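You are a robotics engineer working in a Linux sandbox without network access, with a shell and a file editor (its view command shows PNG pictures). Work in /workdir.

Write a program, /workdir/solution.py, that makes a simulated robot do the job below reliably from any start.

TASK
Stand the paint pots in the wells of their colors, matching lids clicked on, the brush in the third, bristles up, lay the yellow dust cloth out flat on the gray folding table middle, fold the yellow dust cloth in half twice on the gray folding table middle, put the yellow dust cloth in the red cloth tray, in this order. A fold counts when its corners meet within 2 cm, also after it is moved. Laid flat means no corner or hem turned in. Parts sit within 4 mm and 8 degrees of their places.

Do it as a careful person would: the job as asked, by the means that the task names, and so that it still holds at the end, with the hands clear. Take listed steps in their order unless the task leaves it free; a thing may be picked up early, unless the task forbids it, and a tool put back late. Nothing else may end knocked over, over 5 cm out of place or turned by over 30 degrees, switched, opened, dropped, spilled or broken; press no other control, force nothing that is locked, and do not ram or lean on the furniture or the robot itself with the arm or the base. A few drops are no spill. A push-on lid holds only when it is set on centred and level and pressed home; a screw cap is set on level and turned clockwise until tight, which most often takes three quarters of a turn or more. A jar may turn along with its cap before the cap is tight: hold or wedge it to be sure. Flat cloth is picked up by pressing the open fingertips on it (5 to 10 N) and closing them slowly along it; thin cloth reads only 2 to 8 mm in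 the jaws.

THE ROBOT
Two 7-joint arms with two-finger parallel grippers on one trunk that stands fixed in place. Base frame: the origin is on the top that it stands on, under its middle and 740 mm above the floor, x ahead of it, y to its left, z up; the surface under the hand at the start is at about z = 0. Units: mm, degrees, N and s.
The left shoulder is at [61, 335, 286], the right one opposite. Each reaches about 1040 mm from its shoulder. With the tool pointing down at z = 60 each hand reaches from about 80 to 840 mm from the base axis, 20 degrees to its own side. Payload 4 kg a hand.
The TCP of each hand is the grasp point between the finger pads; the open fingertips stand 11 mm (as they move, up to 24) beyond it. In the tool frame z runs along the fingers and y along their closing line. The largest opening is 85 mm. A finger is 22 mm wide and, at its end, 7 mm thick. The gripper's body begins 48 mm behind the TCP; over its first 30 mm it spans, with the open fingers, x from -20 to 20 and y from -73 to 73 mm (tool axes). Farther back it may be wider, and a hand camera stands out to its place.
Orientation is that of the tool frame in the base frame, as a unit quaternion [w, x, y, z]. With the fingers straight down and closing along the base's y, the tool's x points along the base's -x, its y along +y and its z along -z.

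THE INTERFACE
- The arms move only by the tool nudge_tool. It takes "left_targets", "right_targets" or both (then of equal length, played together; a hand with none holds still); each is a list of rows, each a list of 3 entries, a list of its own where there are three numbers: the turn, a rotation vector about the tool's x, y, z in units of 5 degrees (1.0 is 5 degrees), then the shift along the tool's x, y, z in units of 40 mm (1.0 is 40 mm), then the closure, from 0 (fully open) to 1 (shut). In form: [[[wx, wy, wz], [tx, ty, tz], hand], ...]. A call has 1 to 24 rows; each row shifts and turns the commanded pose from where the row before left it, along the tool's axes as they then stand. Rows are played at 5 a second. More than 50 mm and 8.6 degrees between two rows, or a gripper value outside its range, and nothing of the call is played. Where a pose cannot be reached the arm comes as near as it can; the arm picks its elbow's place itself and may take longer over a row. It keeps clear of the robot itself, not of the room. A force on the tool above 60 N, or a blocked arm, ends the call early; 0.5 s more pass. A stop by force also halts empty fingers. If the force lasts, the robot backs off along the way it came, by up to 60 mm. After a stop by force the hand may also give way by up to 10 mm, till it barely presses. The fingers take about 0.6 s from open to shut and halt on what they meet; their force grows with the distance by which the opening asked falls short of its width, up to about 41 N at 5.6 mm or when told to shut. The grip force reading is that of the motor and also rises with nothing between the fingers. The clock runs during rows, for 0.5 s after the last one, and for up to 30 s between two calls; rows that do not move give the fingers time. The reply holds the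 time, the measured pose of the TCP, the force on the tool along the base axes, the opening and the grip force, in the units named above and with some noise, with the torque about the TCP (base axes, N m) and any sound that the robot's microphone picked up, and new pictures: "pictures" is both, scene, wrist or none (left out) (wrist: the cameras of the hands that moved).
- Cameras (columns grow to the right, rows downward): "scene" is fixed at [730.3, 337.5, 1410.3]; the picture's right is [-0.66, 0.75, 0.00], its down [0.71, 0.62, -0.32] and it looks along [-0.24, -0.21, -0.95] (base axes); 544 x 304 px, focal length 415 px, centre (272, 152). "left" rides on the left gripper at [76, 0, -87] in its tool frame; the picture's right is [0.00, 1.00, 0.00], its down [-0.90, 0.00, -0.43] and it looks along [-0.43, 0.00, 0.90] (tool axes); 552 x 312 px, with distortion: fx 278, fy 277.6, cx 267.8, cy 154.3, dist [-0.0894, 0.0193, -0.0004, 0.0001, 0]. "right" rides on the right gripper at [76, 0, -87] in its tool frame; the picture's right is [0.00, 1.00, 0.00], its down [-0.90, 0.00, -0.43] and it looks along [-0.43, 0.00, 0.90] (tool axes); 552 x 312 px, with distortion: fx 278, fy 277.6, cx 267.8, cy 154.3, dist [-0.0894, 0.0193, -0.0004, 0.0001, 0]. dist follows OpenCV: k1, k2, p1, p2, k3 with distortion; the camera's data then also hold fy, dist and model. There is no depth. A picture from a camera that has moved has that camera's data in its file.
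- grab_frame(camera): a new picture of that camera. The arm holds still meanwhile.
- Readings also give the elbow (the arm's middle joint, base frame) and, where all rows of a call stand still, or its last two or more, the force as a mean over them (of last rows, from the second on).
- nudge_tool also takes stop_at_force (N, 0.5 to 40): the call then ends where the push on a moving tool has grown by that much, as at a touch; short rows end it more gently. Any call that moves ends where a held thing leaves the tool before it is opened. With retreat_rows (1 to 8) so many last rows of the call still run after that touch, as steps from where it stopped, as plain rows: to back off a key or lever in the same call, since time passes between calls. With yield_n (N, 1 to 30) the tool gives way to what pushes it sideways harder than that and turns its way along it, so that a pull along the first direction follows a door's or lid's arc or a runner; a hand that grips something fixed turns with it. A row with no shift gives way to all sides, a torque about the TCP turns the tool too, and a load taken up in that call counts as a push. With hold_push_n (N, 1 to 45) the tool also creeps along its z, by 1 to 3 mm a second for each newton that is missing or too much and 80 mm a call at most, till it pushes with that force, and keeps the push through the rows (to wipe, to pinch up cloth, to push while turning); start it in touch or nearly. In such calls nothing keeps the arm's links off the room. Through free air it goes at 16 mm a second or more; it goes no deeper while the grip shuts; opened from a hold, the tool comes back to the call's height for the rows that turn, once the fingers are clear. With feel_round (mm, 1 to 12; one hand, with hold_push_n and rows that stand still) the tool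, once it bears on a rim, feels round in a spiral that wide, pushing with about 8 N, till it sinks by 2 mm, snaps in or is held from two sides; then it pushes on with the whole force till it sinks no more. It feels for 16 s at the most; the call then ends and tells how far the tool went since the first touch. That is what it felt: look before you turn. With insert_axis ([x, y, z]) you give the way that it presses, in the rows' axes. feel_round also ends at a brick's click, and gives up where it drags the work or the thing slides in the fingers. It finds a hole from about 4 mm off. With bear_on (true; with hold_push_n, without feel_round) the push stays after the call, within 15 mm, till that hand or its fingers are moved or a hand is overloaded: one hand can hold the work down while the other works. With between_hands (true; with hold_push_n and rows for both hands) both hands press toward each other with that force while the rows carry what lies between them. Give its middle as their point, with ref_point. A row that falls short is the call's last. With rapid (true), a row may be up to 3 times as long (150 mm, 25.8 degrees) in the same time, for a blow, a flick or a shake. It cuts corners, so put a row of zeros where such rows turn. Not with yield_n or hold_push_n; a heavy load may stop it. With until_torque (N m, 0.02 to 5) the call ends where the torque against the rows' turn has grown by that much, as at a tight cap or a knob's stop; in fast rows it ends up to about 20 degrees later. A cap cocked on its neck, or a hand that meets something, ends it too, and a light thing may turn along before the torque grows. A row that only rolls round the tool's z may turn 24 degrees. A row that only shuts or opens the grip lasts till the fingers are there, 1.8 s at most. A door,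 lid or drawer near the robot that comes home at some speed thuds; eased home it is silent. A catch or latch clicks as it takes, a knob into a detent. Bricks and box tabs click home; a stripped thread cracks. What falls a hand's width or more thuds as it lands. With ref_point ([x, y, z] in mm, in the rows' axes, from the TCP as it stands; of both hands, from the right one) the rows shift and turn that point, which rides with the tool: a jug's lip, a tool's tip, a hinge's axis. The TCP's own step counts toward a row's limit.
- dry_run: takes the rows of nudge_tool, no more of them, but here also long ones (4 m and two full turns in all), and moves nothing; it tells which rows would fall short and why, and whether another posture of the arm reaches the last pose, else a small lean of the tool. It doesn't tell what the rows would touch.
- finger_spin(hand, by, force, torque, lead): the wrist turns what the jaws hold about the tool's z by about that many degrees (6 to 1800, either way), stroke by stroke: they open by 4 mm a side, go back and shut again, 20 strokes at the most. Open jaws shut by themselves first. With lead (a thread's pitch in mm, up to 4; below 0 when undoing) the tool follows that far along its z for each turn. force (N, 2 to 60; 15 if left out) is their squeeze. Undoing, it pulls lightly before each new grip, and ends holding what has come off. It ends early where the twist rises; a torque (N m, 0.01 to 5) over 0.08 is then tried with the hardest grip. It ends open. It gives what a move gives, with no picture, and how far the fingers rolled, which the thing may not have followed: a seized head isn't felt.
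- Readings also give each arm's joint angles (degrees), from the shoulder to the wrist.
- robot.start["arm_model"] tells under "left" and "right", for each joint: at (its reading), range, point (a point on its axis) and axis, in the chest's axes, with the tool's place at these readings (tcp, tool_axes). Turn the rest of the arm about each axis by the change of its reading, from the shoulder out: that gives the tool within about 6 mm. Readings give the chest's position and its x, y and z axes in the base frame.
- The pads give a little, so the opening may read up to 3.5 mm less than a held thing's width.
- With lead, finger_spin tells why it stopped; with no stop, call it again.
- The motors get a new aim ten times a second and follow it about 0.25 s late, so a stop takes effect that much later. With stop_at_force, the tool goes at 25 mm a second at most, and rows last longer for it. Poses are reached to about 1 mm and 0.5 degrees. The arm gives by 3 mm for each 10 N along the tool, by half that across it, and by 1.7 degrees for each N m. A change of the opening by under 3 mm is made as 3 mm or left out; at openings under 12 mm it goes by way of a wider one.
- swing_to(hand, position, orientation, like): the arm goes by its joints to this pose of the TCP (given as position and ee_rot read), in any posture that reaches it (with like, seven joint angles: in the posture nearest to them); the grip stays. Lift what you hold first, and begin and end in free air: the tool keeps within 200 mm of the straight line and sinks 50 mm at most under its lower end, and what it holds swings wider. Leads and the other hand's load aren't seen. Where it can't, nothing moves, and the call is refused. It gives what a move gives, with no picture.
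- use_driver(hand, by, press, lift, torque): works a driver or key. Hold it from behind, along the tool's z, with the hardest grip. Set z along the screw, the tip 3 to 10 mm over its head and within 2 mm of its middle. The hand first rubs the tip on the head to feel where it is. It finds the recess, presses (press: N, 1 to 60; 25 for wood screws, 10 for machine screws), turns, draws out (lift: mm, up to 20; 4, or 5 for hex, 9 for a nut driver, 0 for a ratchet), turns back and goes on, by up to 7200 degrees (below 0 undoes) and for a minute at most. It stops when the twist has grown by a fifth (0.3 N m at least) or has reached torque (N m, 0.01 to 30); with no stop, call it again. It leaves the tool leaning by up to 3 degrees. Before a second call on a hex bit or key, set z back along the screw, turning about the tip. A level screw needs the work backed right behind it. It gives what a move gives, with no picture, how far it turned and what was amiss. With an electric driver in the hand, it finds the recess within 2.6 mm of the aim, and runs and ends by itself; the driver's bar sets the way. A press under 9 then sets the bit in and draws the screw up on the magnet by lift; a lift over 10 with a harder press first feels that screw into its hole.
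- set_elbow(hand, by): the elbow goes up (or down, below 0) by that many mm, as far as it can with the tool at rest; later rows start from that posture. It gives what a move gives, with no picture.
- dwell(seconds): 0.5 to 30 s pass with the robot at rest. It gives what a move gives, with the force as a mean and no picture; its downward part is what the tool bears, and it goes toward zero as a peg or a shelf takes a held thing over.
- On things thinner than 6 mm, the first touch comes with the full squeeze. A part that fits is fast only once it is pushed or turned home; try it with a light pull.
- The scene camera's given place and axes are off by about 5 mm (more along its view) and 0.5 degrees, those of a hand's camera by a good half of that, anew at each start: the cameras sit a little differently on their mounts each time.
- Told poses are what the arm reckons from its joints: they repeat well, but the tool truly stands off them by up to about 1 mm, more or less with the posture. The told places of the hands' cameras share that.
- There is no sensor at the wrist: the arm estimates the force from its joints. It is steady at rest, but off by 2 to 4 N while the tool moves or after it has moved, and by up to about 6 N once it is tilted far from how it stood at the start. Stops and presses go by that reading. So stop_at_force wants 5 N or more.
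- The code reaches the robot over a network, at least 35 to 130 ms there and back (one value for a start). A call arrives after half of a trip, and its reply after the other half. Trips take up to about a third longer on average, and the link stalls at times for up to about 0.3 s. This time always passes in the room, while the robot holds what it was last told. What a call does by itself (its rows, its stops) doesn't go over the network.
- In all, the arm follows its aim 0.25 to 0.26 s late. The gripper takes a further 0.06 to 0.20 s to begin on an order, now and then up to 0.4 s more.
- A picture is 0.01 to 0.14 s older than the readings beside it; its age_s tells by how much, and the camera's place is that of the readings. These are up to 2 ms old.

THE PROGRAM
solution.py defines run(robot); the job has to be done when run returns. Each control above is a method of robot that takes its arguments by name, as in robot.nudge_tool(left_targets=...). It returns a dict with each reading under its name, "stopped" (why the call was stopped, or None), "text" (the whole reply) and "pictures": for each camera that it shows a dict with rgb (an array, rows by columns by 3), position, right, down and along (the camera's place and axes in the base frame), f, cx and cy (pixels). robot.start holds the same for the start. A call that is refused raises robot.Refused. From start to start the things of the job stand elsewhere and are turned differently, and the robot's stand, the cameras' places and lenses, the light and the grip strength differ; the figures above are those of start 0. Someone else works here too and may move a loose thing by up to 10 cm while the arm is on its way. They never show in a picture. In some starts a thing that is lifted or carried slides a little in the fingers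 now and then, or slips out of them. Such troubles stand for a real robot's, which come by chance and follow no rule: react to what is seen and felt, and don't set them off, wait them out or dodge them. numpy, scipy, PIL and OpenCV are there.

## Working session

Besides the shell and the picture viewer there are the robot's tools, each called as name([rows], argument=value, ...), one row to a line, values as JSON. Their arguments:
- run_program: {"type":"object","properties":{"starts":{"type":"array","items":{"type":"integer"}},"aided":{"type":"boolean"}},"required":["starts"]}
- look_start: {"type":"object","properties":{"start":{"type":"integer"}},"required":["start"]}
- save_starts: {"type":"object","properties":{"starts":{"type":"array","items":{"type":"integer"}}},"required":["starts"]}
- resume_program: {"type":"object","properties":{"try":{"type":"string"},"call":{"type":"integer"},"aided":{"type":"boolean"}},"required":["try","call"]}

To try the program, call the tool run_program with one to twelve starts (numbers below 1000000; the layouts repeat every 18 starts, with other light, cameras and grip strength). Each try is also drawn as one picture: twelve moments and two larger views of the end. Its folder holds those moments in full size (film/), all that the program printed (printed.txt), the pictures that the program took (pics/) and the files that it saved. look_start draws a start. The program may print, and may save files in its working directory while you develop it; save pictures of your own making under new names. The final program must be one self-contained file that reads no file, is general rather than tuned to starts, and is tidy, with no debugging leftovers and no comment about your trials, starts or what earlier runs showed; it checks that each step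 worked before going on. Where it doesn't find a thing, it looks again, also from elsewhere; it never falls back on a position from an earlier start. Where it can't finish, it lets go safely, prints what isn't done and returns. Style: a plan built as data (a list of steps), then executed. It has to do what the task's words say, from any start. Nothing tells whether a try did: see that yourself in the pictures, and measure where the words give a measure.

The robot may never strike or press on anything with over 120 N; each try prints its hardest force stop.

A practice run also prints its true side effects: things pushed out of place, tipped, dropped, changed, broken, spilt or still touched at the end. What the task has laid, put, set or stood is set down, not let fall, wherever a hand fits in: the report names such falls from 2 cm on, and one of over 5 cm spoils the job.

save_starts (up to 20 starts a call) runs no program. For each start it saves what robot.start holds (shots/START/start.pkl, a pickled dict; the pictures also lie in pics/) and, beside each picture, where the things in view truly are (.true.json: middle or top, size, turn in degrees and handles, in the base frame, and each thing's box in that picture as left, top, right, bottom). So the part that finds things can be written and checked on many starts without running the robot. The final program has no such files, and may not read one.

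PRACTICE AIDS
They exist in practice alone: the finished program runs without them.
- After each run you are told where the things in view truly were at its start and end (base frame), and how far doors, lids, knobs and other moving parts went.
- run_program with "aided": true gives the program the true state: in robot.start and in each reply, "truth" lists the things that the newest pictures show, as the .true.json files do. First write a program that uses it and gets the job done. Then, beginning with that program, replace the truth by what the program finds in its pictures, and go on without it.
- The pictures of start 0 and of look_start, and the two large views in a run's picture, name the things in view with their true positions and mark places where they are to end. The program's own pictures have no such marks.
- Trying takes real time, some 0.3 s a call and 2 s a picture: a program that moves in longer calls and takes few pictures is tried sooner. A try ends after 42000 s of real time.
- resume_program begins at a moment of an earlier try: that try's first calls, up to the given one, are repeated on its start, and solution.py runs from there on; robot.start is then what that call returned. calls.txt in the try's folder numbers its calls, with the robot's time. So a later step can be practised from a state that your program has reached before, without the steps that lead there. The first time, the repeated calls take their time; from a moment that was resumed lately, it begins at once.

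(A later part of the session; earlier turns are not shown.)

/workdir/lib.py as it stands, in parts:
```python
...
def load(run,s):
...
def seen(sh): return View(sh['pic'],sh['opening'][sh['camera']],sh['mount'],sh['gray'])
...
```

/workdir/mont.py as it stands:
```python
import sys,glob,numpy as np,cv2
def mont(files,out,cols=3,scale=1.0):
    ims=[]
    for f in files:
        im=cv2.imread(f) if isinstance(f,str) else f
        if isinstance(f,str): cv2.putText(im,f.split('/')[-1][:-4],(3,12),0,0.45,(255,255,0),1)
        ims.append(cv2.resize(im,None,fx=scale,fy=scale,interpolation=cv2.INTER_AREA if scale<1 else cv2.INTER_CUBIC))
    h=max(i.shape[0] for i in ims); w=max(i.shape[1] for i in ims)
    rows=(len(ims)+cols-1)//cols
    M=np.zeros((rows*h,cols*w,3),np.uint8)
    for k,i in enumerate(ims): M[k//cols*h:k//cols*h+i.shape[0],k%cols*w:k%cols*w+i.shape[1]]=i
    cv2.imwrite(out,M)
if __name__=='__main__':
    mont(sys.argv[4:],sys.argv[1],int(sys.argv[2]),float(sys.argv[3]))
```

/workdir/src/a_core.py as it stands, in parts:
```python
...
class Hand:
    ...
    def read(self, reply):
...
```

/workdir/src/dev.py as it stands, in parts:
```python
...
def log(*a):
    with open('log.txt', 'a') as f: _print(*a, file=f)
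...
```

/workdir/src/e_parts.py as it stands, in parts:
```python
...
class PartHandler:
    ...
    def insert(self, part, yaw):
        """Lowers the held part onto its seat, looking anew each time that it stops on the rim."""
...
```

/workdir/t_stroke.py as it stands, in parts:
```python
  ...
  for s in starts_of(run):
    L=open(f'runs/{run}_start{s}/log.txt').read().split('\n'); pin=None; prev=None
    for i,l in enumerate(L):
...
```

```bash
cd /workdir; cat > ev3.sh <<'EOF'
#!/bin/bash
run=$1; shift
for s in "$@"; do echo "== $s L$((s%18))"; grep -E "^(EV|PRINT|CRASH)" runs/${run}_start$s/log.txt | sed 's/^EV //' | grep -vE "^[0-9]+ (glide|pat|drag) |^stow" | awk '/ pinch /{sub(/ \|.*/,"")} /change_span/{printf "   %s %s", $4, $6; getline; } {print}' | sed -E 's/ open [0-9.]+ top/ t/; s/ cost / $/; s/ span / s/; s/ z \[[-0-9,]*\]//; s/ 0[123]:[0-9]{3}//g; s/ [12][23]:[0-9]{3}//g; s/ +\|/|/; s/ +$//' | cut -c1-150; done
EOF
chmod +x ev3.sh; ./ev3.sh 027 83 85 86 87 89 90
```

```text
== 83 L11
165 see [238,171,172,173] w44.9 c30.8| n33 t 61
180 pinch [2.1 0. ] rl o40 2@34 3@34 s243 $12 at [270 180] c-30
185 put_back
194 see [198,179,170,224] w51.8 c37.6| n36 t 58
215 pinch [2.4 5.1] rl o40 3@34 1@35 s304 $21 at [270 120] c-30
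   324 20282 see [48,252,397,228] w29.3 c28.4| n41 t 39
302 pinch [1.5 2.7] lr o40 1@11 0@33 s187 $7 at [290 150] c75
307 put_back
317 see [71,241,392,230] w23.2 c31.9| n44 t 41
335 pinch [2.7 7.5] lr o40 2@32 3@35 s243 $11 at [290 150] c-105
   255 12379 see [327,275,325,271] w4.2 c4.6| n49 t 11
402 pinch [2.4 2.4] rl o40 2@34 3@35 s243 $14 at [270 180] c-30
   263 20443 see [332,274,332,272] w3.4 c3.8| n54 t 9
460 pinch F1 [2.4 2.4] rl o46  s243 $4 at [270 120] c-15
460 wings [[[136,138],[141,144]],[[143,144],[144,144]]]| n56 t 40
   243 -0478 see [280,168,277,170] w2.2 c10.5| n58 t 17 03:5 12:14
PRINT fold the cloth in half: the first fold is not true
487 see [279,166,277,170] w2.1 c10.1| n60 t 17 03:5 12:14
501 pinch [2.1] r o36 1@135 s0 $0 at [260 180] c-150
528 see [285,145,325,125] w18.2 c26.8| n63 t 38 01:57
548 pinch [2.4 2.4] rl o40 1@59 2@37 s304 $17 at [270 150] c-30
   320 16588 see [290,107,312,241] w25.8 c31.3| n68 t 29 01:94
608 pinch [2.7 2.1] lr o40 2@34 0@41 s191 $15 at [290 150] c-105
   211 20645 see [271,194,192,184] w90.6 c23.7| n72 t 38
669 pinch [2.4 0. ] rl o40 0@35 1@10 s243 $12 at [270 180] c-30
674 put_back
682 see [269,208,186,181] w88.6 c24.7| n75 t 37
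702 pinch [2.7 2.1] rl o40 0@32 1@40 s191 $14 at [210  90] c-60
   191 0743 see [340,252,307,279] w12.0 c6.7| n80 t 17
765 pinch [2.7 2.7] lr o40 2@34 3@35 s243 $13 at [250  60] c90
   255 12801 see [333,266,328,278] w2.2 c13.3| n85 t 9
810 smooth_corners
816 see [333,269,329,277] w2.4 c11.9| n87 t 8
840 pinch [2.7 2.7] lr o40 2@34 3@34 s243 $12 at [250  60] c90
   263 20879 see [332,269,328,276] w1.8 c12.8| n92 t 8
888 smooth_corners
894 see [330,269,330,276] w2.0 c12.9| n94 t 7
CAP
== 85 L13
166 see [208,188,218,131] w24.6 c33.9| n35 t 53
188 pinch [1.9 2.9] rl o40 2@56 3@34 s191 $5 at [270  50] c-45
   211 20233 see [330,273,333,267] w2.4 c3.1| n40 t 7
254 pinch F1 [2.9 2.6] rl o46  s240 $2 at [270  20] c-30
254 wings [[[138,138],[137,138]],[[143,143],[147,148]]]| n42 t 42
   240 -0274 see [273,170,275,167] w1.3 c4.0| n44 t 13 03:2 12:5
313 see [273,166,277,165] w1.2 c2.1| n45 t 7 03:2 12:5
331 pinch F2 [4.8 6.7] lr o85  s133 $2 at [270  50] c-75
331 wings [[[97,98],[97,97]],[[95,95],[95,95]]]| n47 t 57 03:2 12:5
   133 -0348 see [169,144,171,128] w3.9 c3.1| n49 t 28 SPREAD 20 T[0, 1] OB,IT,OT-IB [[16,2],[-2,-1],[-3,-4]]
PRINT fold the cloth in half again: the second fold is not true
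359 see [170,144,168,126] w3.7 c3.3| n51 t 28 SPREAD 20 T[0, 1] OB,IT,OT-IB [[16,2],[-2,-1],[-3,-4]]
370 pinch [6.7] l o36 1@79 s0 $0 at [280  50] c-120
392 see [328,213,261,155] w41.0 c45.1| n54 t 27
411 pinch [3.5 2.9] rl o40 2@80 3@35 s243 $9 at [270 -40] c60
   242 -1464 see [287,148,353,119] w28.8 c37.2| n59 t 35 01:45
481 pinch [3.8 2.6] rl o40 1@28 2@54 s304 $8 at [290  50] c-45
   324 20519 see [287,201,345,162] w21.2 c22.8| n64 t 27 23:39
534 pinch [2.6 2.6] lr o40 0@34 1@56 s243 $7 at [250  20] c-75
   234 -9575 see [311,115,306,167] w17.0 c24.9| n68 t 36 12:94
596 pinch [4.8 1.9] rl o40 1@59 2@64 s191 $11 at [290  50] c60
   207 16644 see [266,250,272,201] w37.1 c44.6| n73 t 42
663 pinch [4.8 2.9] lr o40 2@31 3@33 s243 $6 at [270  20] c-90
   227 -16692 see [318,255,336,273] w9.9 c14.4| n77 t 16
708 pinch [2.9 2.9] rl o40 3@35 0@34 s304 $6 at [310  50] c-45
   316 12772 see [325,269,338,272] w17.3 c18.2| n83 t 21
787 pinch [2.6 2.9] rl o40 0@36 1@36 s243 $7 at [310  50] c30
   255 12824 see [332,272,332,276] w2.8 c4.3| n88 t 7
843 pinch F1 [2.9 2.9] lr o46  s244 $3 at [270  50] c30
843 wings [[[146,149],[144,144]],[[140,143],[140,142]]]| n90 t 42
   244 -0867 see [277,169,276,168] w1.7 c3.7| n92 t 11 03:8 12:2
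CAP
== 86 L14
173 see [176,188,251,99] w32.2 c41.0| n34 t 71
192 pinch [2.4 4. ] rl o40 3@34 0@48 s191 $12 at [230  70] c-45
   191 0230 see [228,192,315,235] w90.8 c81.9| n39 t 45
254 pinch [2.4 2.8] lr o40 2@31 3@33 s243 $9 at [230 100] c105
   243 0295 see [331,268,319,271] w4.9 c6.3| n44 t 14
312 pinch [2.8 2.8] rl o40 0@34 1@34 s243 $8 at [230 100] c-45
   259 16349 see [331,276,329,274] w2.3 c2.8| n49 t 7
372 pinch F1 [2.4 2.4] rl o46  s245 $4 at [240  70] c-15
372 wings [[[139,139],[141,143]],[[144,144],[144,146]]]| n51 t 41
   245 -0393 see [279,171,278,167] w1.4 c6.4| n53 t 13 03:4 12:2
434 see [279,167,278,165] w2.0 c3.0| n54 t 8 03:4 12:2
462 pinch F2 [4.  5.2] rl o85  s134 $2 at [240 130] c-105
462 wings [[[93,94],[106,107]],[[101,101],[106,110]]]| n56 t 56 03:9 12:22
468 put_back
480 see [271,164,253,169] w3.0 c6.9| n57 t 23 03:9 12:13
PRINT fold the cloth in half again: the first fold is not true
490 see [271,165,253,167] w2.9 c6.4| n59 t 23 03:9 12:13
513 pinch [2.  2.8] lr o36 1@31 3@32 s235 $19 at [270  40] c60
   255 20563 see [335,278,298,269] w28.0 c27.0| n63 t 26
586 pinch [2.4 2.8] rl o40 1@35 2@35 s304 $16 at [250 100] c-45
   321 17628 see [333,272,337,274] w2.4 c2.5| n69 t 7
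651 pinch F1 [2.8 2.8] lr o46  s243 $14 at [240  70] c-90
651 wings [[[141,142],[130,142]],[[141,145],[146,150]]]| n71 t 42
   243 -0680 see [281,169,269,169] w2.7 c5.7| n74 t 10 03:6 12:3
730 see [280,167,270,167] w1.7 c4.5| n76 t 10 03:7 12:3
PRINT press the crease: the first fold is not true
743 see [280,167,270,167] w2.1 c4.6| n78 t 10 03:7 12:3
763 pinch [2.4 2.8] lr o36 1@33 0@32 s235 $11 at [270  40] c60
   255 20814 see [334,273,334,276] w2.2 c2.3| n83 t 7
833 pinch F1 [2.8 2.4] lr o46  s245 $4 at [280 130] c15
833 wings [[[144,145],[144,145]],[[140,141],[144,147]]]| n85 t 41
   245 -0853 see [283,171,277,166] w1.9 c4.8| n87 t 13 03:7 12:11
PRINT fold the cloth in half: the first fold is not true
863 see [283,170,277,165] w1.6 c4.0| n89 t 13 03:7 12:11
878 pinch [3.6 2.4] lr o36 3@33 2@33 s235 $16 at [270  70] c-105
   255 20CAP
== 87 L15
162 see [226,149,235,109] w54.2 c28.1| n33 t 73
190 pinch [2.7 2.7] rl o40 2@33 3@33 s243 $14 at [210 120] c-45
   227 -16228 see [290,248,299,238] w10.6 c11.7| n38 t 36
251 pinch [2.7 2.4] rl o40 2@36 3@34 s243 $13 at [210 120] c-45
   247 4292 see [334,276,333,271] w1.9 c3.1| n43 t 8
309 pinch F1 [2.4 2.4] rl o46  s243 $9 at [280 180] c-15
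309 wings [[[136,138],[133,134]],[[144,145],[144,145]]]| n45 t 43
   243 -0331 see [277,170,276,170] w0.9 c3.3| n47 t 12 03:3 12:3
369 see [276,168,275,166] w0.8 c3.6| n48 t 5 03:2 12:3
398 pinch F2 [5.3 3.6] rl o85  s135 $5 at [220 150] c-60
398 wings [[[92,93],[90,90]],[[97,98],[98,99]]]| n50 t 57 03:2 12:7
   135 -0467 see [168,138,174,142] w1.2 c2.7| n52 t 34 SPREAD 15 T[0, 1] OB,IT,OT-IB [[8,7],[-5,1],[-2,-2]]
502 see [168,140,167,137] w1.6 c3.8| n54 t 33 SPREAD 15 T[0, 1]
left the tool drag<g<slide_to_edge
515 see [167,141,167,137] w1.8 c4.2| n55 t 32 SPREAD 15 T[0, 1]
left the tool drag<g<slide_to_edge
531 see [167,141,165,136] w2.8 c3.0| n56 t 32 SPREAD 16 T[0, 1]
553 gapes False 0.044| n60 t 257 SPREAD 16 T[0, 1]
568 see [162,137,170,141] w2.1 c3.1| n63 t 32 SPREAD 10 T[0, 1]
PRINT all done
== 89 L17
PRINT cream pot: the cream pot is not where it was
179 see [208,155,247,201] w75.3 c81.7| n38 t 69
202 pinch [2.3 2.3] rl o40 2@34 3@34 s243 $11 at [230 100] c-60
   255 12255 see [328,277,332,268] w1.7 c4.4| n43 t 8
277 pinch F1 [2.7 2.7] rl o46  s243 $3 at [270  70] c-15
277 wings [[[142,143],[138,139]],[[145,145],[145,145]]]| n45 t 41
   243 -0294 see [276,171,274,168] w2.2 c5.0| n47 t 13 03:2 12:4
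332 see [275,168,274,165] w1.7 c5.0| n48 t 5 03:2 12:4
359 pinch F2 [4.4 4.4] rl o85  s135 $2 at [250  70] c60
359 wings [[[98,99],[92,93]],[[98,98],[97,97]]]| n50 t 55 03:4 12:6
   135 -0383 see [169,135,173,144] w4.9 c8.7| n53 t 27 SPREAD 16 T[0, 1] OB,IT,OT-IB [[10,-3],[-6,2],[2,2]]
412 see [170,135,171,147] w3.8 c8.8| n55 t 27 SPREAD 17 T[0, 1]
426 see [166,135,174,148] w4.5 c8.7| n56 t 27 SPREAD 18 T[0, 1]
447 gapes True 0.078| n60 t 253 SPREAD 17 T[0, 1]
PRINT put the cloth in the tray: a corner of the folded cloth is not in the fingers
470 see [98,142,146,90] w17.9 c23.1| n62 t 43 SPREAD 33 T[0, 1]
left the tool rise_to<pinch<g
492 pinch [0.  2.3] rl o40 1@79 0@85 s243 $8 at [250 100] c-45
497 put_back
509 see [88,138,167,120] w19.7 c24.3| n65 t 36 SPREAD 35 T[0, 1]
532 pinch [2.3 3.6] rl o40 0@120 1@12 s111 $10 at [270  40] c60
   111 -0565 see [186,92,170,197] w20.4 c29.5| n69 t 42 12:14 23:36 13:25
588 pinch [5.2 2.3] rl o40 3@100 0@33 s243 $7 at [230 100] c-60
   259 16632 see [278,138,266,278] w29.0 c28.8| n74 t 32
648 pinch [2.3 2.3] lr o40 3@37 2@36 s191 $8 at [290  70] c75
   211 20696 see [326,262,330,279] w3.3 c19.5| n79 t 22
714 pinch [2.3 2.3] lr o40 2@34 1@34 s304 $22 at [290 160] c135
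   323 19760 see [334,272,333,273] w2.0 c19.2| n85 t 22
777 pinch [2.1 2.3] lr o40 1@37 0@34 s243 $11 at [290  70] c-105
   263 20811 see [327,277,333,273] w5.2 c19.9| n90 t 21
827 pinch [2.3 2.3] rl o40 1@36 0@33 s243 $10 at [250 100] c-45
   255 12863 see [332,274,326,272] w3.4 c21.3| n95 t 21
886 pinch [2.3 2.3] rl o40 1@34 0@33 s243 $6 at [250 100] c-45
   263 20CAP
== 90 L0
164 see [202,183,214,106] w30.9 c29.8| n33 t 61
184 pinch [2.3 2.9] rl o40 2@26 3@35 s243 $8 at [230 100] c-45
left the tool hang<glide<g
   263 20232 see [316,147,269,140] w35.1 c41.7| n38 t 37 01:74
247 pinch [3.9 2.9] rl o40 2@32 3@38 s243 $13 at [230 100] c-45
   235 -8289 see [322,263,246,280] w23.3 c32.4| n43 t 25
312 pinch [2.1 2.3] lr o40 0@33 1@34 s225 $10 at [230  40] c90
   241 16351 see [334,270,319,275] w5.2 c6.9| n48 t 11
369 pinch [2.3 2.9] lr o40 2@34 3@35 s243 $13 at [250 130] c-60
   263 20424 see [332,275,330,272] w2.5 c3.0| n53 t 6
447 pinch F1 [2.3 2.3] rl o46  s244 $3 at [240  70] c-15
447 wings [[[139,140],[137,138]],[[140,140],[142,145]]]| n55 t 41
   244 -0477 see [275,170,279,162] w2.1 c3.0| n57 t 14 03:4 12:5
PRINT fold the cloth in half: the first fold is not true
489 see [275,169,278,162] w1.5 c3.6| n59 t 14 03:4 12:5
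506 pinch [4.4 2.3] lr o36 0@38 2@33 s235 $21 at [230  40] c90
511 put_back
521 see [277,165,276,162] w2.4 c6.3| n62 t 18 03:4 12:23
536 pinch [2.1] r o38 3@140 s0 $1 at [240 100] c90
564 see [309,131,271,172] w28.1 c26.8| n65 t 48 23:97
581 pinch [2.3 2.1] rl o40 3@41 0@45 s191 $8 at [230 100] c-45
   183 -8614 see [333,260,267,276] w8.2 c14.1| n70 t 24
636 pinch [2.9 1.6] rl o40 3@36 0@34 s243 $7 at [230 100] c-45
   263 20675 see [326,265,267,268] w12.9 c17.6| n74 t 29
698 pinch [2.9 2.3] lr o40 1@33 2@131 s191 $12 at [270  70] c60
   198 7739 see [268,270,318,273] w39.7 c60.3| n79 t 32
755 pinch [2.3 2.3] rl o40 0@32 1@34 s243 $7 at [230 100] c-45
   259 16792 see [334,275,330,267] w1.4 c3.5| n84 t 9
815 pinch F1 [2.3 2.3] rl o46  s241 $4 at [240  70] c-15
815 wings [[[142,145],[139,142]],[[145,146],[146,149]]]| n86 t 42
   241 -0834 see [274,169,276,170] w1.4 c2.9| n88 t 13 03:6 12:2
875 see [274,167,276,166] w2.1 c2.6| n89 t 9 03:6 12:2
CAP
```

```bash
cd /workdir && ./ev3.sh 027 92 93 94 95 96 | grep -v wings; ./ev3.sh 027 91 | tail -22
```

```text
== 92 L2
166 see [297,156,251,216] w84.1 c125.8| n33 t 57
191 pinch [2.3 2.3] rl o40 2@35 3@27 s243 $12 at [230 100] c-45
   259 16246 see [335,278,332,267] w2.6 c4.9| n38 t 5
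266 pinch F1 [2.3 2.8] rl o46  s242 $5 at [230  70] c-15
   242 -0287 see [278,165,272,166] w2.5 c6.3| n42 t 26 03:11 12:22
327 see [279,166,273,165] w2.1 c2.6| n43 t 16 03:11 12:21
351 pinch F2 [4.4 3.7] rl o85  s133 $3 at [190 130] c-105
   133 -0373 see [165,132,176,152] w3.4 c11.5| n47 t 26 SPREAD 21 T[0, 1] OB,IT,OT-IB [[10,9],[-11,4],[9,-5]]
PRINT fold the cloth in half again: the second fold is not true
383 see [161,131,176,150] w1.4 c11.1| n49 t 26 SPREAD 21 T[0, 1] OB,IT,OT-IB [[10,9],[-11,4],[9,-5]]
400 pinch [2.3] r o36 1@85 s0 $1 at [280 100] c-120
434 see [320,137,339,202] w30.9 c34.7| n52 t 43 01:61
468 pinch [3.2 2.3] rl o40 0@17 2@71 s243 $12 at [230 100] c-45
   263 20left the tool set_down<lay<spread
511 see [324,135,290,252] w22.9 c24.5| n57 t 37
534 pinch [2.3 2.1] lr o40 3@35 0@33 s304 $43 at [250 100] c-60
   310 6597 see [328,274,334,268] w2.3 c4.8| n63 t 11
622 pinch F1 [2.8 2.3] lr o46  s241 $24 at [210 100] c45
   241 -0648 see [282,169,270,166] w3.9 c5.8| n67 t 13 03:10 12:6
PRINT fold the cloth in half: the first fold is not true
663 see [281,167,269,166] w3.9 c5.2| n69 t 13 03:10 12:6
695 pinch [2.3 2.3] rl o36 1@28 3@32 s235 $12 at [210 100] c-60
   255 20736 see [334,277,335,270] w1.9 c4.2| n74 t 6
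759 pinch F1 [2.3 2.8] rl o46  s243 $8 at [230  70] c-15
   243 -0778 see [277,170,274,166] w1.8 c4.6| n78 t 12 03:6 12:6
820 see [277,166,274,167] w2.1 c4.8| n79 t 9 03:6 12:6
849 pinch F2 [3.7 4.8] rl o85  s135 $2 at [230 100] c-120
856 put_back
870 see [273,165,259,165] w4.6 c5.0| n82 t 18 03:7 12:5
PRINT fold the cloth in half again: the first fold is not true
876 see [273,163,258,165] w4.6 c4.6| n84 t 18 03:7 12:5
891 pinch [2.3 3.2] lr o36 3@32 1@31 s235 $33 at [210 100] c-60
CAP
== 93 L3
173 see [224,163,250,186] w78.5 c85.3| n34 t 71
197 pinch [2.7 2.3] rl o40 2@34 3@63 s161 $10 at [230  80] c-45
   149 -12233 see [317,243,329,215] w10.8 c15.9| n38 t 34
254 pinch [2.7 2.7] rl o40 2@34 3@33 s243 $9 at [230  80] c-45
   255 12297 see [328,279,326,270] w2.1 c14.0| n43 t 9
316 pinch [2.3 2.3] lr o40 0@35 1@33 s243 $12 at [250  50] c90
   247 4349 see [336,280,310,265] w10.1 c15.7| n48 t 17
365 pinch [2.7 2.3] lr o40 2@33 3@33 s243 $8 at [270  50] c-105
   259 16399 see [334,277,331,274] w2.2 c13.3| n53 t 6
415 smooth_corners
432 see [334,276,331,275] w2.3 c13.4| n55 t 6
452 pinch [2.7 2.7] lr o40 2@32 3@33 s243 $9 at [250  20] c-90
   263 20492 see [328,274,329,275] w3.7 c12.8| n60 t 10
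508 smooth_corners
537 see [328,273,329,276] w3.1 c13.2| n62 t 10
553 pinch [2.3 2.7] lr o40 0@35 1@33 s243 $6 at [250  20] c90
   263 20593 see [278,274,337,280] w3.6 c3.7| n67 t 26
609 pinch [4.3 2.7] lr o40 1@17 2@34 s243 $13 at [250  50] c90
   263 20650 see [349,263,291,221] w8.8 c13.7| n72 t 28
667 pinch [2.7 3.9] lr o40 1@29 2@41 s243 $7 at [250  50] c90
   263 20706 see [295,215,285,244] w22.9 c16.1| n77 t 35
754 pinch [2.3 2. ] rl o40 3@33 0@31 s304 $15 at [270  80] c-45
   324 20799 see [333,267,331,273] w3.1 c6.3| n83 t 12
819 pinch F1 [2.7 2.7] lr o46  s240 $7 at [250  80] c45
   240 -0839 see [276,170,272,171] w1.5 c3.4| n87 t 13 03:5 12:5
885 see [275,166,274,166] w1.0 c2.5| n88 t 12 03:5 12:4
CAP
== 94 L4
166 see [236,148,148,191] w47.5 c56.4| n33 t 66
190 pinch [2.3 2.3] lr o40 2@33 3@55 s149 $14 at [270  88] c-90
   166 17233 see [329,207,314,171] w17.9 c8.6| n37 t 29
265 pinch [2.7 2.3] lr o40 0@64 1@37 s243 $10 at [250 118] c105
   162 -81PRINT lay the cloth out flat: the way is barred: stopped in row 4 (left hand): the arm was blocked (upper arm on the other arm); the command
342 see [276,185,278,204] w22.4 c28.1| n42 t 43
359 pinch [1.9 2.3] lr o40 0@66 2@32 s191 $16 at [270  88] c-90
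   200 9395 see [309,260,275,274] w25.0 c26.5| n46 t 29
413 pinch [2.7 2.3] rl o40 2@36 3@37 s243 $9 at [230 118] c-45
   259 16469 see [332,277,329,268] w1.8 c2.9| n51 t 8
492 pinch F1 [2.3 2.3] rl o46  s243 $5 at [280 148] c-15
   243 -0511 see [274,170,277,164] w2.7 c10.5| n55 t 22 03:2 12:4
PRINT fold the cloth in half: the first fold is not true
520 see [274,170,276,164] w2.1 c11.4| n57 t 22 03:2 12:4
535 pinch [4.6 2.3] lr o36 0@39 2@33 s235 $16 at [270  88] c105
540 put_back
551 see [273,168,275,159] w5.5 c13.5| n60 t 24 03:4 12:9
567 pinch [1.9] r o38 2@140 s0 $0 at [280 148] c90
599 see [288,161,331,203] w28.7 c38.6| n64 t 50 23:86
616 pinch [2.7 2.7] rl o40 3@33 0@35 s304 $15 at [250 148] c-30
   314 10655 see [329,275,325,257] w4.1 c4.2| n70 t 12
683 pinch [1.9 2.3] rl o40 2@32 3@31 s243 $13 at [230 118] c-45
   251 8719 see [316,270,331,271] w6.3 c2.5| n75 t 13
738 pinch [2.3 2.7] rl o40 2@33 3@38 s243 $8 at [230 118] c-45
   259 16776 see [328,276,327,267] w2.5 c2.5| n79 t 9
799 pinch [2.3 2.7] lr o40 0@38 1@35 s243 $19 at [290  88] c90
   243 -0834 see [331,275,332,271] w3.0 c2.7| n84 t 6
859 pinch F1 [2.3 1.9] rl o46  s243 $11 at [260 148] c150
   243 -0888 see [268,169,278,163] w1.6 c5.4| n90 t 20 03:4 12:5
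CAP
== 95 L5
PRINT cream pot: the cream pot slipped from the fingers
PRINT green lid: the green lid slipped from the fingers
195 see [185,136,226,90] w26.2 c31.7| n41 t 73
222 pinch [2.4 2.4] rl o40 2@34 3@32 s185 $5 at [270  52] c-60
   205 20274 see [320,234,253,205] w11.2 c20.2| n45 t 37
291 pinch [3.2 1.6] rl o40 3@32 0@33 s243 $6 at [310  22] c60
   263 20332 see [297,270,277,273] w20.6 c13.1| n50 t 31
349 pinch [2.8 2.4] rl o40 3@32 0@32 s243 $8 at [310  22] c60
   263 20390 see [303,269,272,263] w19.6 c16.4| n55 t 33
412 pinch [2.4 2. ] rl o40 1@34 2@34 s304 $8 at [270  52] c-75
   312 8452 see [328,271,328,269] w2.6 c4.1| n60 t 10
475 pinch F1 [2.8 2.8] lr o46  s240 $4 at [270  52] c30
   240 -0493 see [275,171,275,170] w1.5 c4.2| n64 t 13 03:5 12:5
533 see [275,167,276,165] w1.8 c3.3| n65 t 9 03:5 12:4
558 pinch F2 [4.  4.8] rl o85  s134 $2 at [270  52] c60
564 put_back
576 see [269,166,258,166] w8.2 c6.8| n68 t 22 03:3 12:5
PRINT fold the cloth in half again: the first fold is not true
584 see [267,165,258,166] w7.7 c6.8| n70 t 22 03:3 12:5
600 pinch [2.4 3.2] lr o36 3@35 2@31 s235 $6 at [290  22] c-90
   255 20637 see [285,135,252,166] w31.9 c34.7| n75 t 25 12:15
651 pinch [2.4 2.8] lr o40 0@33 1@33 s243 $5 at [250  52] c-60
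   263 20688 see [269,149,286,217] w54.6 c83.3| n80 t 24 12:25
705 pinch [3.2 2.4] lr o40 3@36 0@34 s304 $8 at [270  52] c90
   320 16756 see [330,270,335,269] w3.4 c3.4| n84 t 9
780 pinch F1 [2.8 2.8] rl o46  s239 $3 at [270  22] c-30
   239 -0799 see [281,170,274,171] w1.4 c4.4| n88 t 17 03:8 12:10
838 see [278,168,275,166] w1.6 c2.8| n89 t 9 03:6 12:7
857 pinch F2 [4.  3.6] lr o85  s135 $2 at [270  52] c-75
862 put_back
874 see [267,167,252,165] w3.0 c5.9| n92 t 23 03:5 12:14
PRINT fold the cloth in half again: the first fold is not true
882 see [266,166,252,164] w3.2 c5.5| n94 t 23 03:5 12:14
899 pinch [2.4 4. ] lr o36 3@33 2@35 s235 $5 at [250  52] c105
CAP
== 96 L6
PRINT cream pot: the cream pot slipped from the fingers
PRINT green pot: the green pot slipped from the fingers
207 see [246,138,234,157] w67.6 c76.1| n41 t 68
227 pinch [2.4 2.9] rl o40 2@33 3@32 s243 $9 at [230 120] c-45
   231 -12284 see [301,251,335,271] w30.0 c40.4| n45 t 23
302 pinch [2.4 2.9] rl o40 2@34 3@34 s243 $9 at [230 120] c-45
   253 10339 see [326,272,332,271] w10.6 c22.8| n50 t 12
359 pinch [2.4 2.4] rl o40 2@35 3@35 s243 $9 at [230 120] c-45
   263 20400 see [330,277,333,268] w1.4 c13.9| n55 t 8
417 pinch [2.9 2.4] rl o40 2@35 3@36 s243 $9 at [230 120] c-45
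   259 16475 see [332,278,332,268] w2.2 c13.0| n60 t 7
488 smooth_corners
499 see [332,277,332,268] w2.6 c13.5| n62 t 7
515 pinch [1.9 2.4] lr o40 0@34 1@34 s243 $18 at [250  60] c90
   243 -0549 see [327,277,320,269] w6.3 c5.2| n67 t 12
567 pinch [2.9 2.9] rl o40 2@34 3@34 s243 $12 at [230 120] c-45
   259 16604 see [317,272,331,276] w5.0 c4.3| n72 t 12
619 pinch [2.4 2.9] rl o40 2@34 3@34 s243 $9 at [230 120] c-45
   263 20678 see [326,277,331,273] w2.1 c11.3| n77 t 10
695 pinch [2.4 2.9] rl o40 2@35 3@35 s243 $9 at [230 120] c-45
   263 20736 see [327,275,329,273] w1.8 c11.8| n82 t 9
756 smooth_corners
769 see [328,275,328,273] w2.3 c11.0| n84 t 9
793 pinch [2.4 2.4] rl o40 2@34 3@35 s243 $9 at [230 120] c-45
   259 16833 see [332,276,333,271] w3.0 c11.4| n89 t 7
846 smooth_corners
856 see [332,277,334,271] w2.9 c11.4| n91 t 7
878 pinch [2.9 2.9] rl o40 2@34 3@35 s243 $9 at [230 120] c-45
   259 16CAP
PRINT stand the cream pot in its well: all tries failed
PRINT green pot: the green pot does not go into its place
PRINT green pot: the green pot does not go into its place
PRINT green pot: the green pot slipped from the fingers
PRINT green pot: the green pot is not where it was
PRINT green pot: the green pot is not where it was
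PRINT stand the green pot in its well: all tries failed
PRINT click the cream lid on: its pot is not in the well
PRINT click the green lid on: its pot is not in the well
PRINT brush: the brush does not go into its place
PRINT brush: the brush does not go into its place
PRINT brush: the brush does not go into its place
PRINT brush: the brush does not go into its place
PRINT brush: the brush does not go into its place
PRINT stand the brush in the third well: all tries failed
768 see [224,185,166,171] w62.0 c66.8| n199 t 73
784 pinch [2.3 2.9] rl o40 2@33 3@35 s243 $11 at [230 130] c-45
   251 8828 see [332,278,330,269] w2.1 c3.6| n203 t 7
849 pinch F1 [2.3 2.9] rl o46  s244 $3 at [240  70] c-15
849 wings [[[138,138],[139,140]],[[143,144],[144,146]]]| n205 t 41
   244 -0868 see [277,171,278,166] w1.0 c4.6| n207 t 14 03:2 12:8
CAP
```

```bash
cd /workdir && cat t_f3.py; timeout 500 python3 t_f3.py 026 027 2>&1 | cut -c1-220
```

```text
"""t_f3.py RUN...: two-layer pinches: centre against each layer's middle, readings"""
import sys,re,glob,ast
import numpy as np, lib
from lib import tip_of, unit, axes_of
rows=[]
for run in sys.argv[1:]:
  for d in sorted(glob.glob(f'runs/{run}_start*')):
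    try: L=open(d+'/log.txt').read().split('\n')
    except Exception: continue
    try: S=lib.load(run,d.split('start')[-1])
    except Exception: continue
    n=None
    for i,l in enumerate(L):
        m=re.match(r'SHOT (\d+) (.*) CLOTH',l)
        if m: n=int(m[1])
        if re.match(r'\[[\d.]+\] press<(pinch|gather|take|fold|exper)',l) and 'hold_push_n' in l and n is not None and L[i+2][:6] in ('     r','     l'):
            C=np.array(S[n]['truth']['yellow dust cloth']['own_corners'])
            dd=lambda a,b:np.linalg.norm(C[a]-C[b])
            if not (dd(0,3)<30 and dd(1,2)<30 and dd(0,1)>200): continue
            P=[np.array([float(v) for v in L[i+k].split('|')[0].split()[1:]]) for k in (1,2)]
            force=re.search(r"hold_push_n': ([\d.]+)",l)[1]
            top,bot=((0,1),(3,2)) if C[[0,1],2].mean()>C[[2,3],2].mean() else ((3,2),(0,1))
            mid=C[:,:2].mean(0); T=[tip_of(p)[:2] for p in P]
            o=int(np.argmin([np.linalg.norm(t-mid) for t in T])); c=1-o
            u=unit(C[[1,2],:2].mean(0)-C[[0,3],:2].mean(0)); w=np.array([-u[1],u[0]]); w*=np.sign((T[c]-T[o])@w)
            chir=np.sign(u[0]*w[1]-u[1]*w[0])
            # reading: next EV line
            ev=next((x for x in L[i:] if x.startswith('EV') and re.search(r'\[[\d. ]+\]',x)),'')
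            r=re.search(r'\[([\d., ]+)\] ?([lr]{2})?',ev)
            if not r: continue
            vals=[float(v) for v in r[1].replace(',',' ').split()]; order=r[2] or '??'
            side=L[i+1+o][5]
            ro=vals[order.index(side)] if side in order and len(vals)==2 else vals[0]; rc=vals[1-order.index(side)] if side in order and len(vals)==2 else vals[-1]
            sp=next((x for x in L[i:] if x.startswith('EV') and ('SPREAD' in x or 'put_back' in x)),''); sp=re.search(r'SPREAD (\d+)',sp)
            a=lambda pair:((T[o]-C[list(pair),:2].mean(0))@u,(T[o]-C[list(pair),:2].mean(0))@w)
            ln=lambda pair:np.linalg.norm(C[pair[0]]-C[pair[1]])
            ang=np.degrees(np.arcsin(np.clip(axes_of(P[o])[:2,1]@w,-1,1)))
            print(f"{d[5:]:14s} o{P[o][6]:.0f} F{force:4s} top{top} chir{chir:+.0f} outer({a(top)[0]:5.1f},{a(top)[1]:5.1f}) inner({a(bot)[0]:5.1f},{a(bot)[1]:5.1f}) len {ln(top):.0f}/{ln(bot):.0f} crease {(T[c]-mid)@u:5.1f} open {ro:4.1f} crease {rc:4.1f} -> {sp[1] if sp else ''}")
026_start55    o86 F14   top(0, 1) chir+1 outer(  3.9, 17.7) inner(  0.5, 18.8) len 273/277 crease   6.2 open  3.7 crease  5.9 -> 27
026_start56    o86 F14   top(0, 1) chir+1 outer( -0.8, 18.4) inner( -2.0, 10.3) len 276/270 crease   3.8 open  3.7 crease  3.2 -> 36
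026_start71    o85 F14   top(0, 1) chir+1 outer( -2.2, 18.8) inner( -1.6, 16.8) len 278/276 crease  -0.1 open  5.3 crease  3.1 -> 
026_start73    o86 F14   top(3, 2) chir-1 outer( -1.5, 16.9) inner(  3.4, 13.3) len 278/272 crease   0.1 open  4.1 crease  4.1 -> 38
026_start75    o86 F14   top(3, 2) chir-1 outer( -0.3, 16.2) inner(  4.6, 14.1) len 275/274 crease   0.1 open  4.9 crease  3.5 -> 21
026_start80    o86 F14   top(3, 2) chir-1 outer( -1.8, 18.0) inner(  0.7, 17.7) len 277/273 crease  -1.1 open  4.4 crease  5.1 -> 16
026_start88    o86 F14   top(0, 1) chir+1 outer(  0.4, 15.6) inner(-10.8,  5.3) len 273/261 crease  -6.4 open  3.6 crease  4.8 -> 31
027_start85    o86 F14   top(0, 1) chir+1 outer(  1.3, 15.7) inner( -0.1, 16.1) len 272/279 crease   2.2 open  4.8 crease  6.7 -> 22
027_start86    o86 F14   top(3, 2) chir-1 outer(  1.7, 15.9) inner(  3.2, 15.5) len 274/276 crease  -0.7 open  4.0 crease  5.2 -> 
027_start86    o36 F7    top(3, 2) chir+1 outer(-116.5,-32.8) inner(-117.9,-29.0) len 251/272 crease 127.9 open  2.8 crease  2.0 -> 
027_start86    o36 F7    top(3, 2) chir+1 outer(118.9,-32.6) inner(123.4,-30.7) len 275/278 crease -127.7 open  2.4 crease  2.8 -> 
027_start86    o36 F7    top(3, 2) chir-1 outer(120.4,-30.0) inner(128.4,-33.0) len 277/274 crease -132.4 open  2.4 crease  3.6 -> 
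027_start87    o86 F14   top(0, 1) chir+1 outer(  1.2, 14.6) inner( -0.0, 13.2) len 275/279 crease   1.4 open  5.3 crease  3.6 -> 19
027_start89    o86 F14   top(0, 1) chir+1 outer( -1.4, 14.4) inner( -2.4, 14.2) len 273/278 crease   1.0 open  4.4 crease  4.4 -> 16
027_start90    o36 F7    top(0, 1) chir+1 outer(119.8, 32.1) inner(118.4, 31.2) len 276/273 crease -130.9 open  2.3 crease  4.4 -> 
027_start92    o86 F14   top(0, 1) chir+1 outer( -6.2,  7.7) inner(  1.5, 16.6) len 272/278 crease   4.7 open  4.4 crease  3.7 -> 23
027_start92    o36 F7    top(3, 2) chir-1 outer(-127.2, 29.5) inner(-120.5, 25.6) len 273/276 crease 127.7 open  2.3 crease  2.3 -> 
027_start92    o86 F14   top(0, 1) chir+1 outer(  3.7, 15.2) inner(  0.4, 13.8) len 272/277 crease   5.0 open  3.7 crease  4.8 -> 
027_start92    o36 F7    top(0, 1) chir-1 outer(120.9,-30.5) inner(120.2,-29.3) len 264/271 crease -126.3 open  3.2 crease  2.3 -> 
027_start94    o37 F7    top(0, 1) chir+1 outer(-110.6, 31.8) inner(-111.8, 30.4) len 275/279 crease 123.6 open  4.6 crease  2.3 -> 
027_start95    o86 F14   top(0, 1) chir+1 outer( -0.2, 18.7) inner(  0.5, 14.9) len 273/273 crease  -0.6 open  4.0 crease  4.8 -> 
027_start95    o36 F7    top(0, 1) chir-1 outer(-117.4,-33.1) inner(-118.5,-30.3) len 259/265 crease 121.2 open  2.4 crease  3.2 -> 
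027_start95    o86 F14   top(0, 1) chir+1 outer(  0.9, 17.9) inner( -3.5, 15.4) len 273/276 crease  -0.3 open  4.0 crease  3.6 -> 
027_start95    o36 F7    top(3, 2) chir+1 outer(-118.1, 29.1) inner(-113.1, 33.5) len 269/252 crease 120.4 open  2.4 crease  4.0 -> 
```

```bash
cd /workdir && cat > /tmp/t_w.py <<'EOF'
import sys,re; sys.path.insert(0,'/workdir')
from lib import *
ims=[]
for run,s in [('027',x) for x in (85,86,87,89,92,95)]+[('026',x) for x in (55,71,80)]:
    S=load(run,s); L=open(f'runs/{run}_start{s}/log.txt').read().split('\n')
    for i,l in enumerate(L):
        if 'pinch F2' in l:
            ns=[int(x.split()[1]) for x in L[i:i+8] if x.startswith('SHOT')][:2]
            if len(ns)<2: continue
            pair=[]
            for n in ns:
                v=seen(S[n]); im=np.clip(v.light[40:312,110:430,::-1]*120,0,255).astype('u1').copy(); pair.append(im)
            im=np.hstack(pair); cv2.putText(im,f"{s} {re.search(r'\[.*?\]',l)[0]}",(3,14),0,.5,(255,255,0),1); ims.append(im)
while len(ims)%3: ims.append(0*ims[0])
cv2.imwrite('v/a.png',np.vstack([np.hstack(ims[i:i+3]) for i in range(0,len(ims),3)]))
EOF
python3 /tmp/t_w.py 2>&1 | tail -3 || true
```

```text
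(no output)
```

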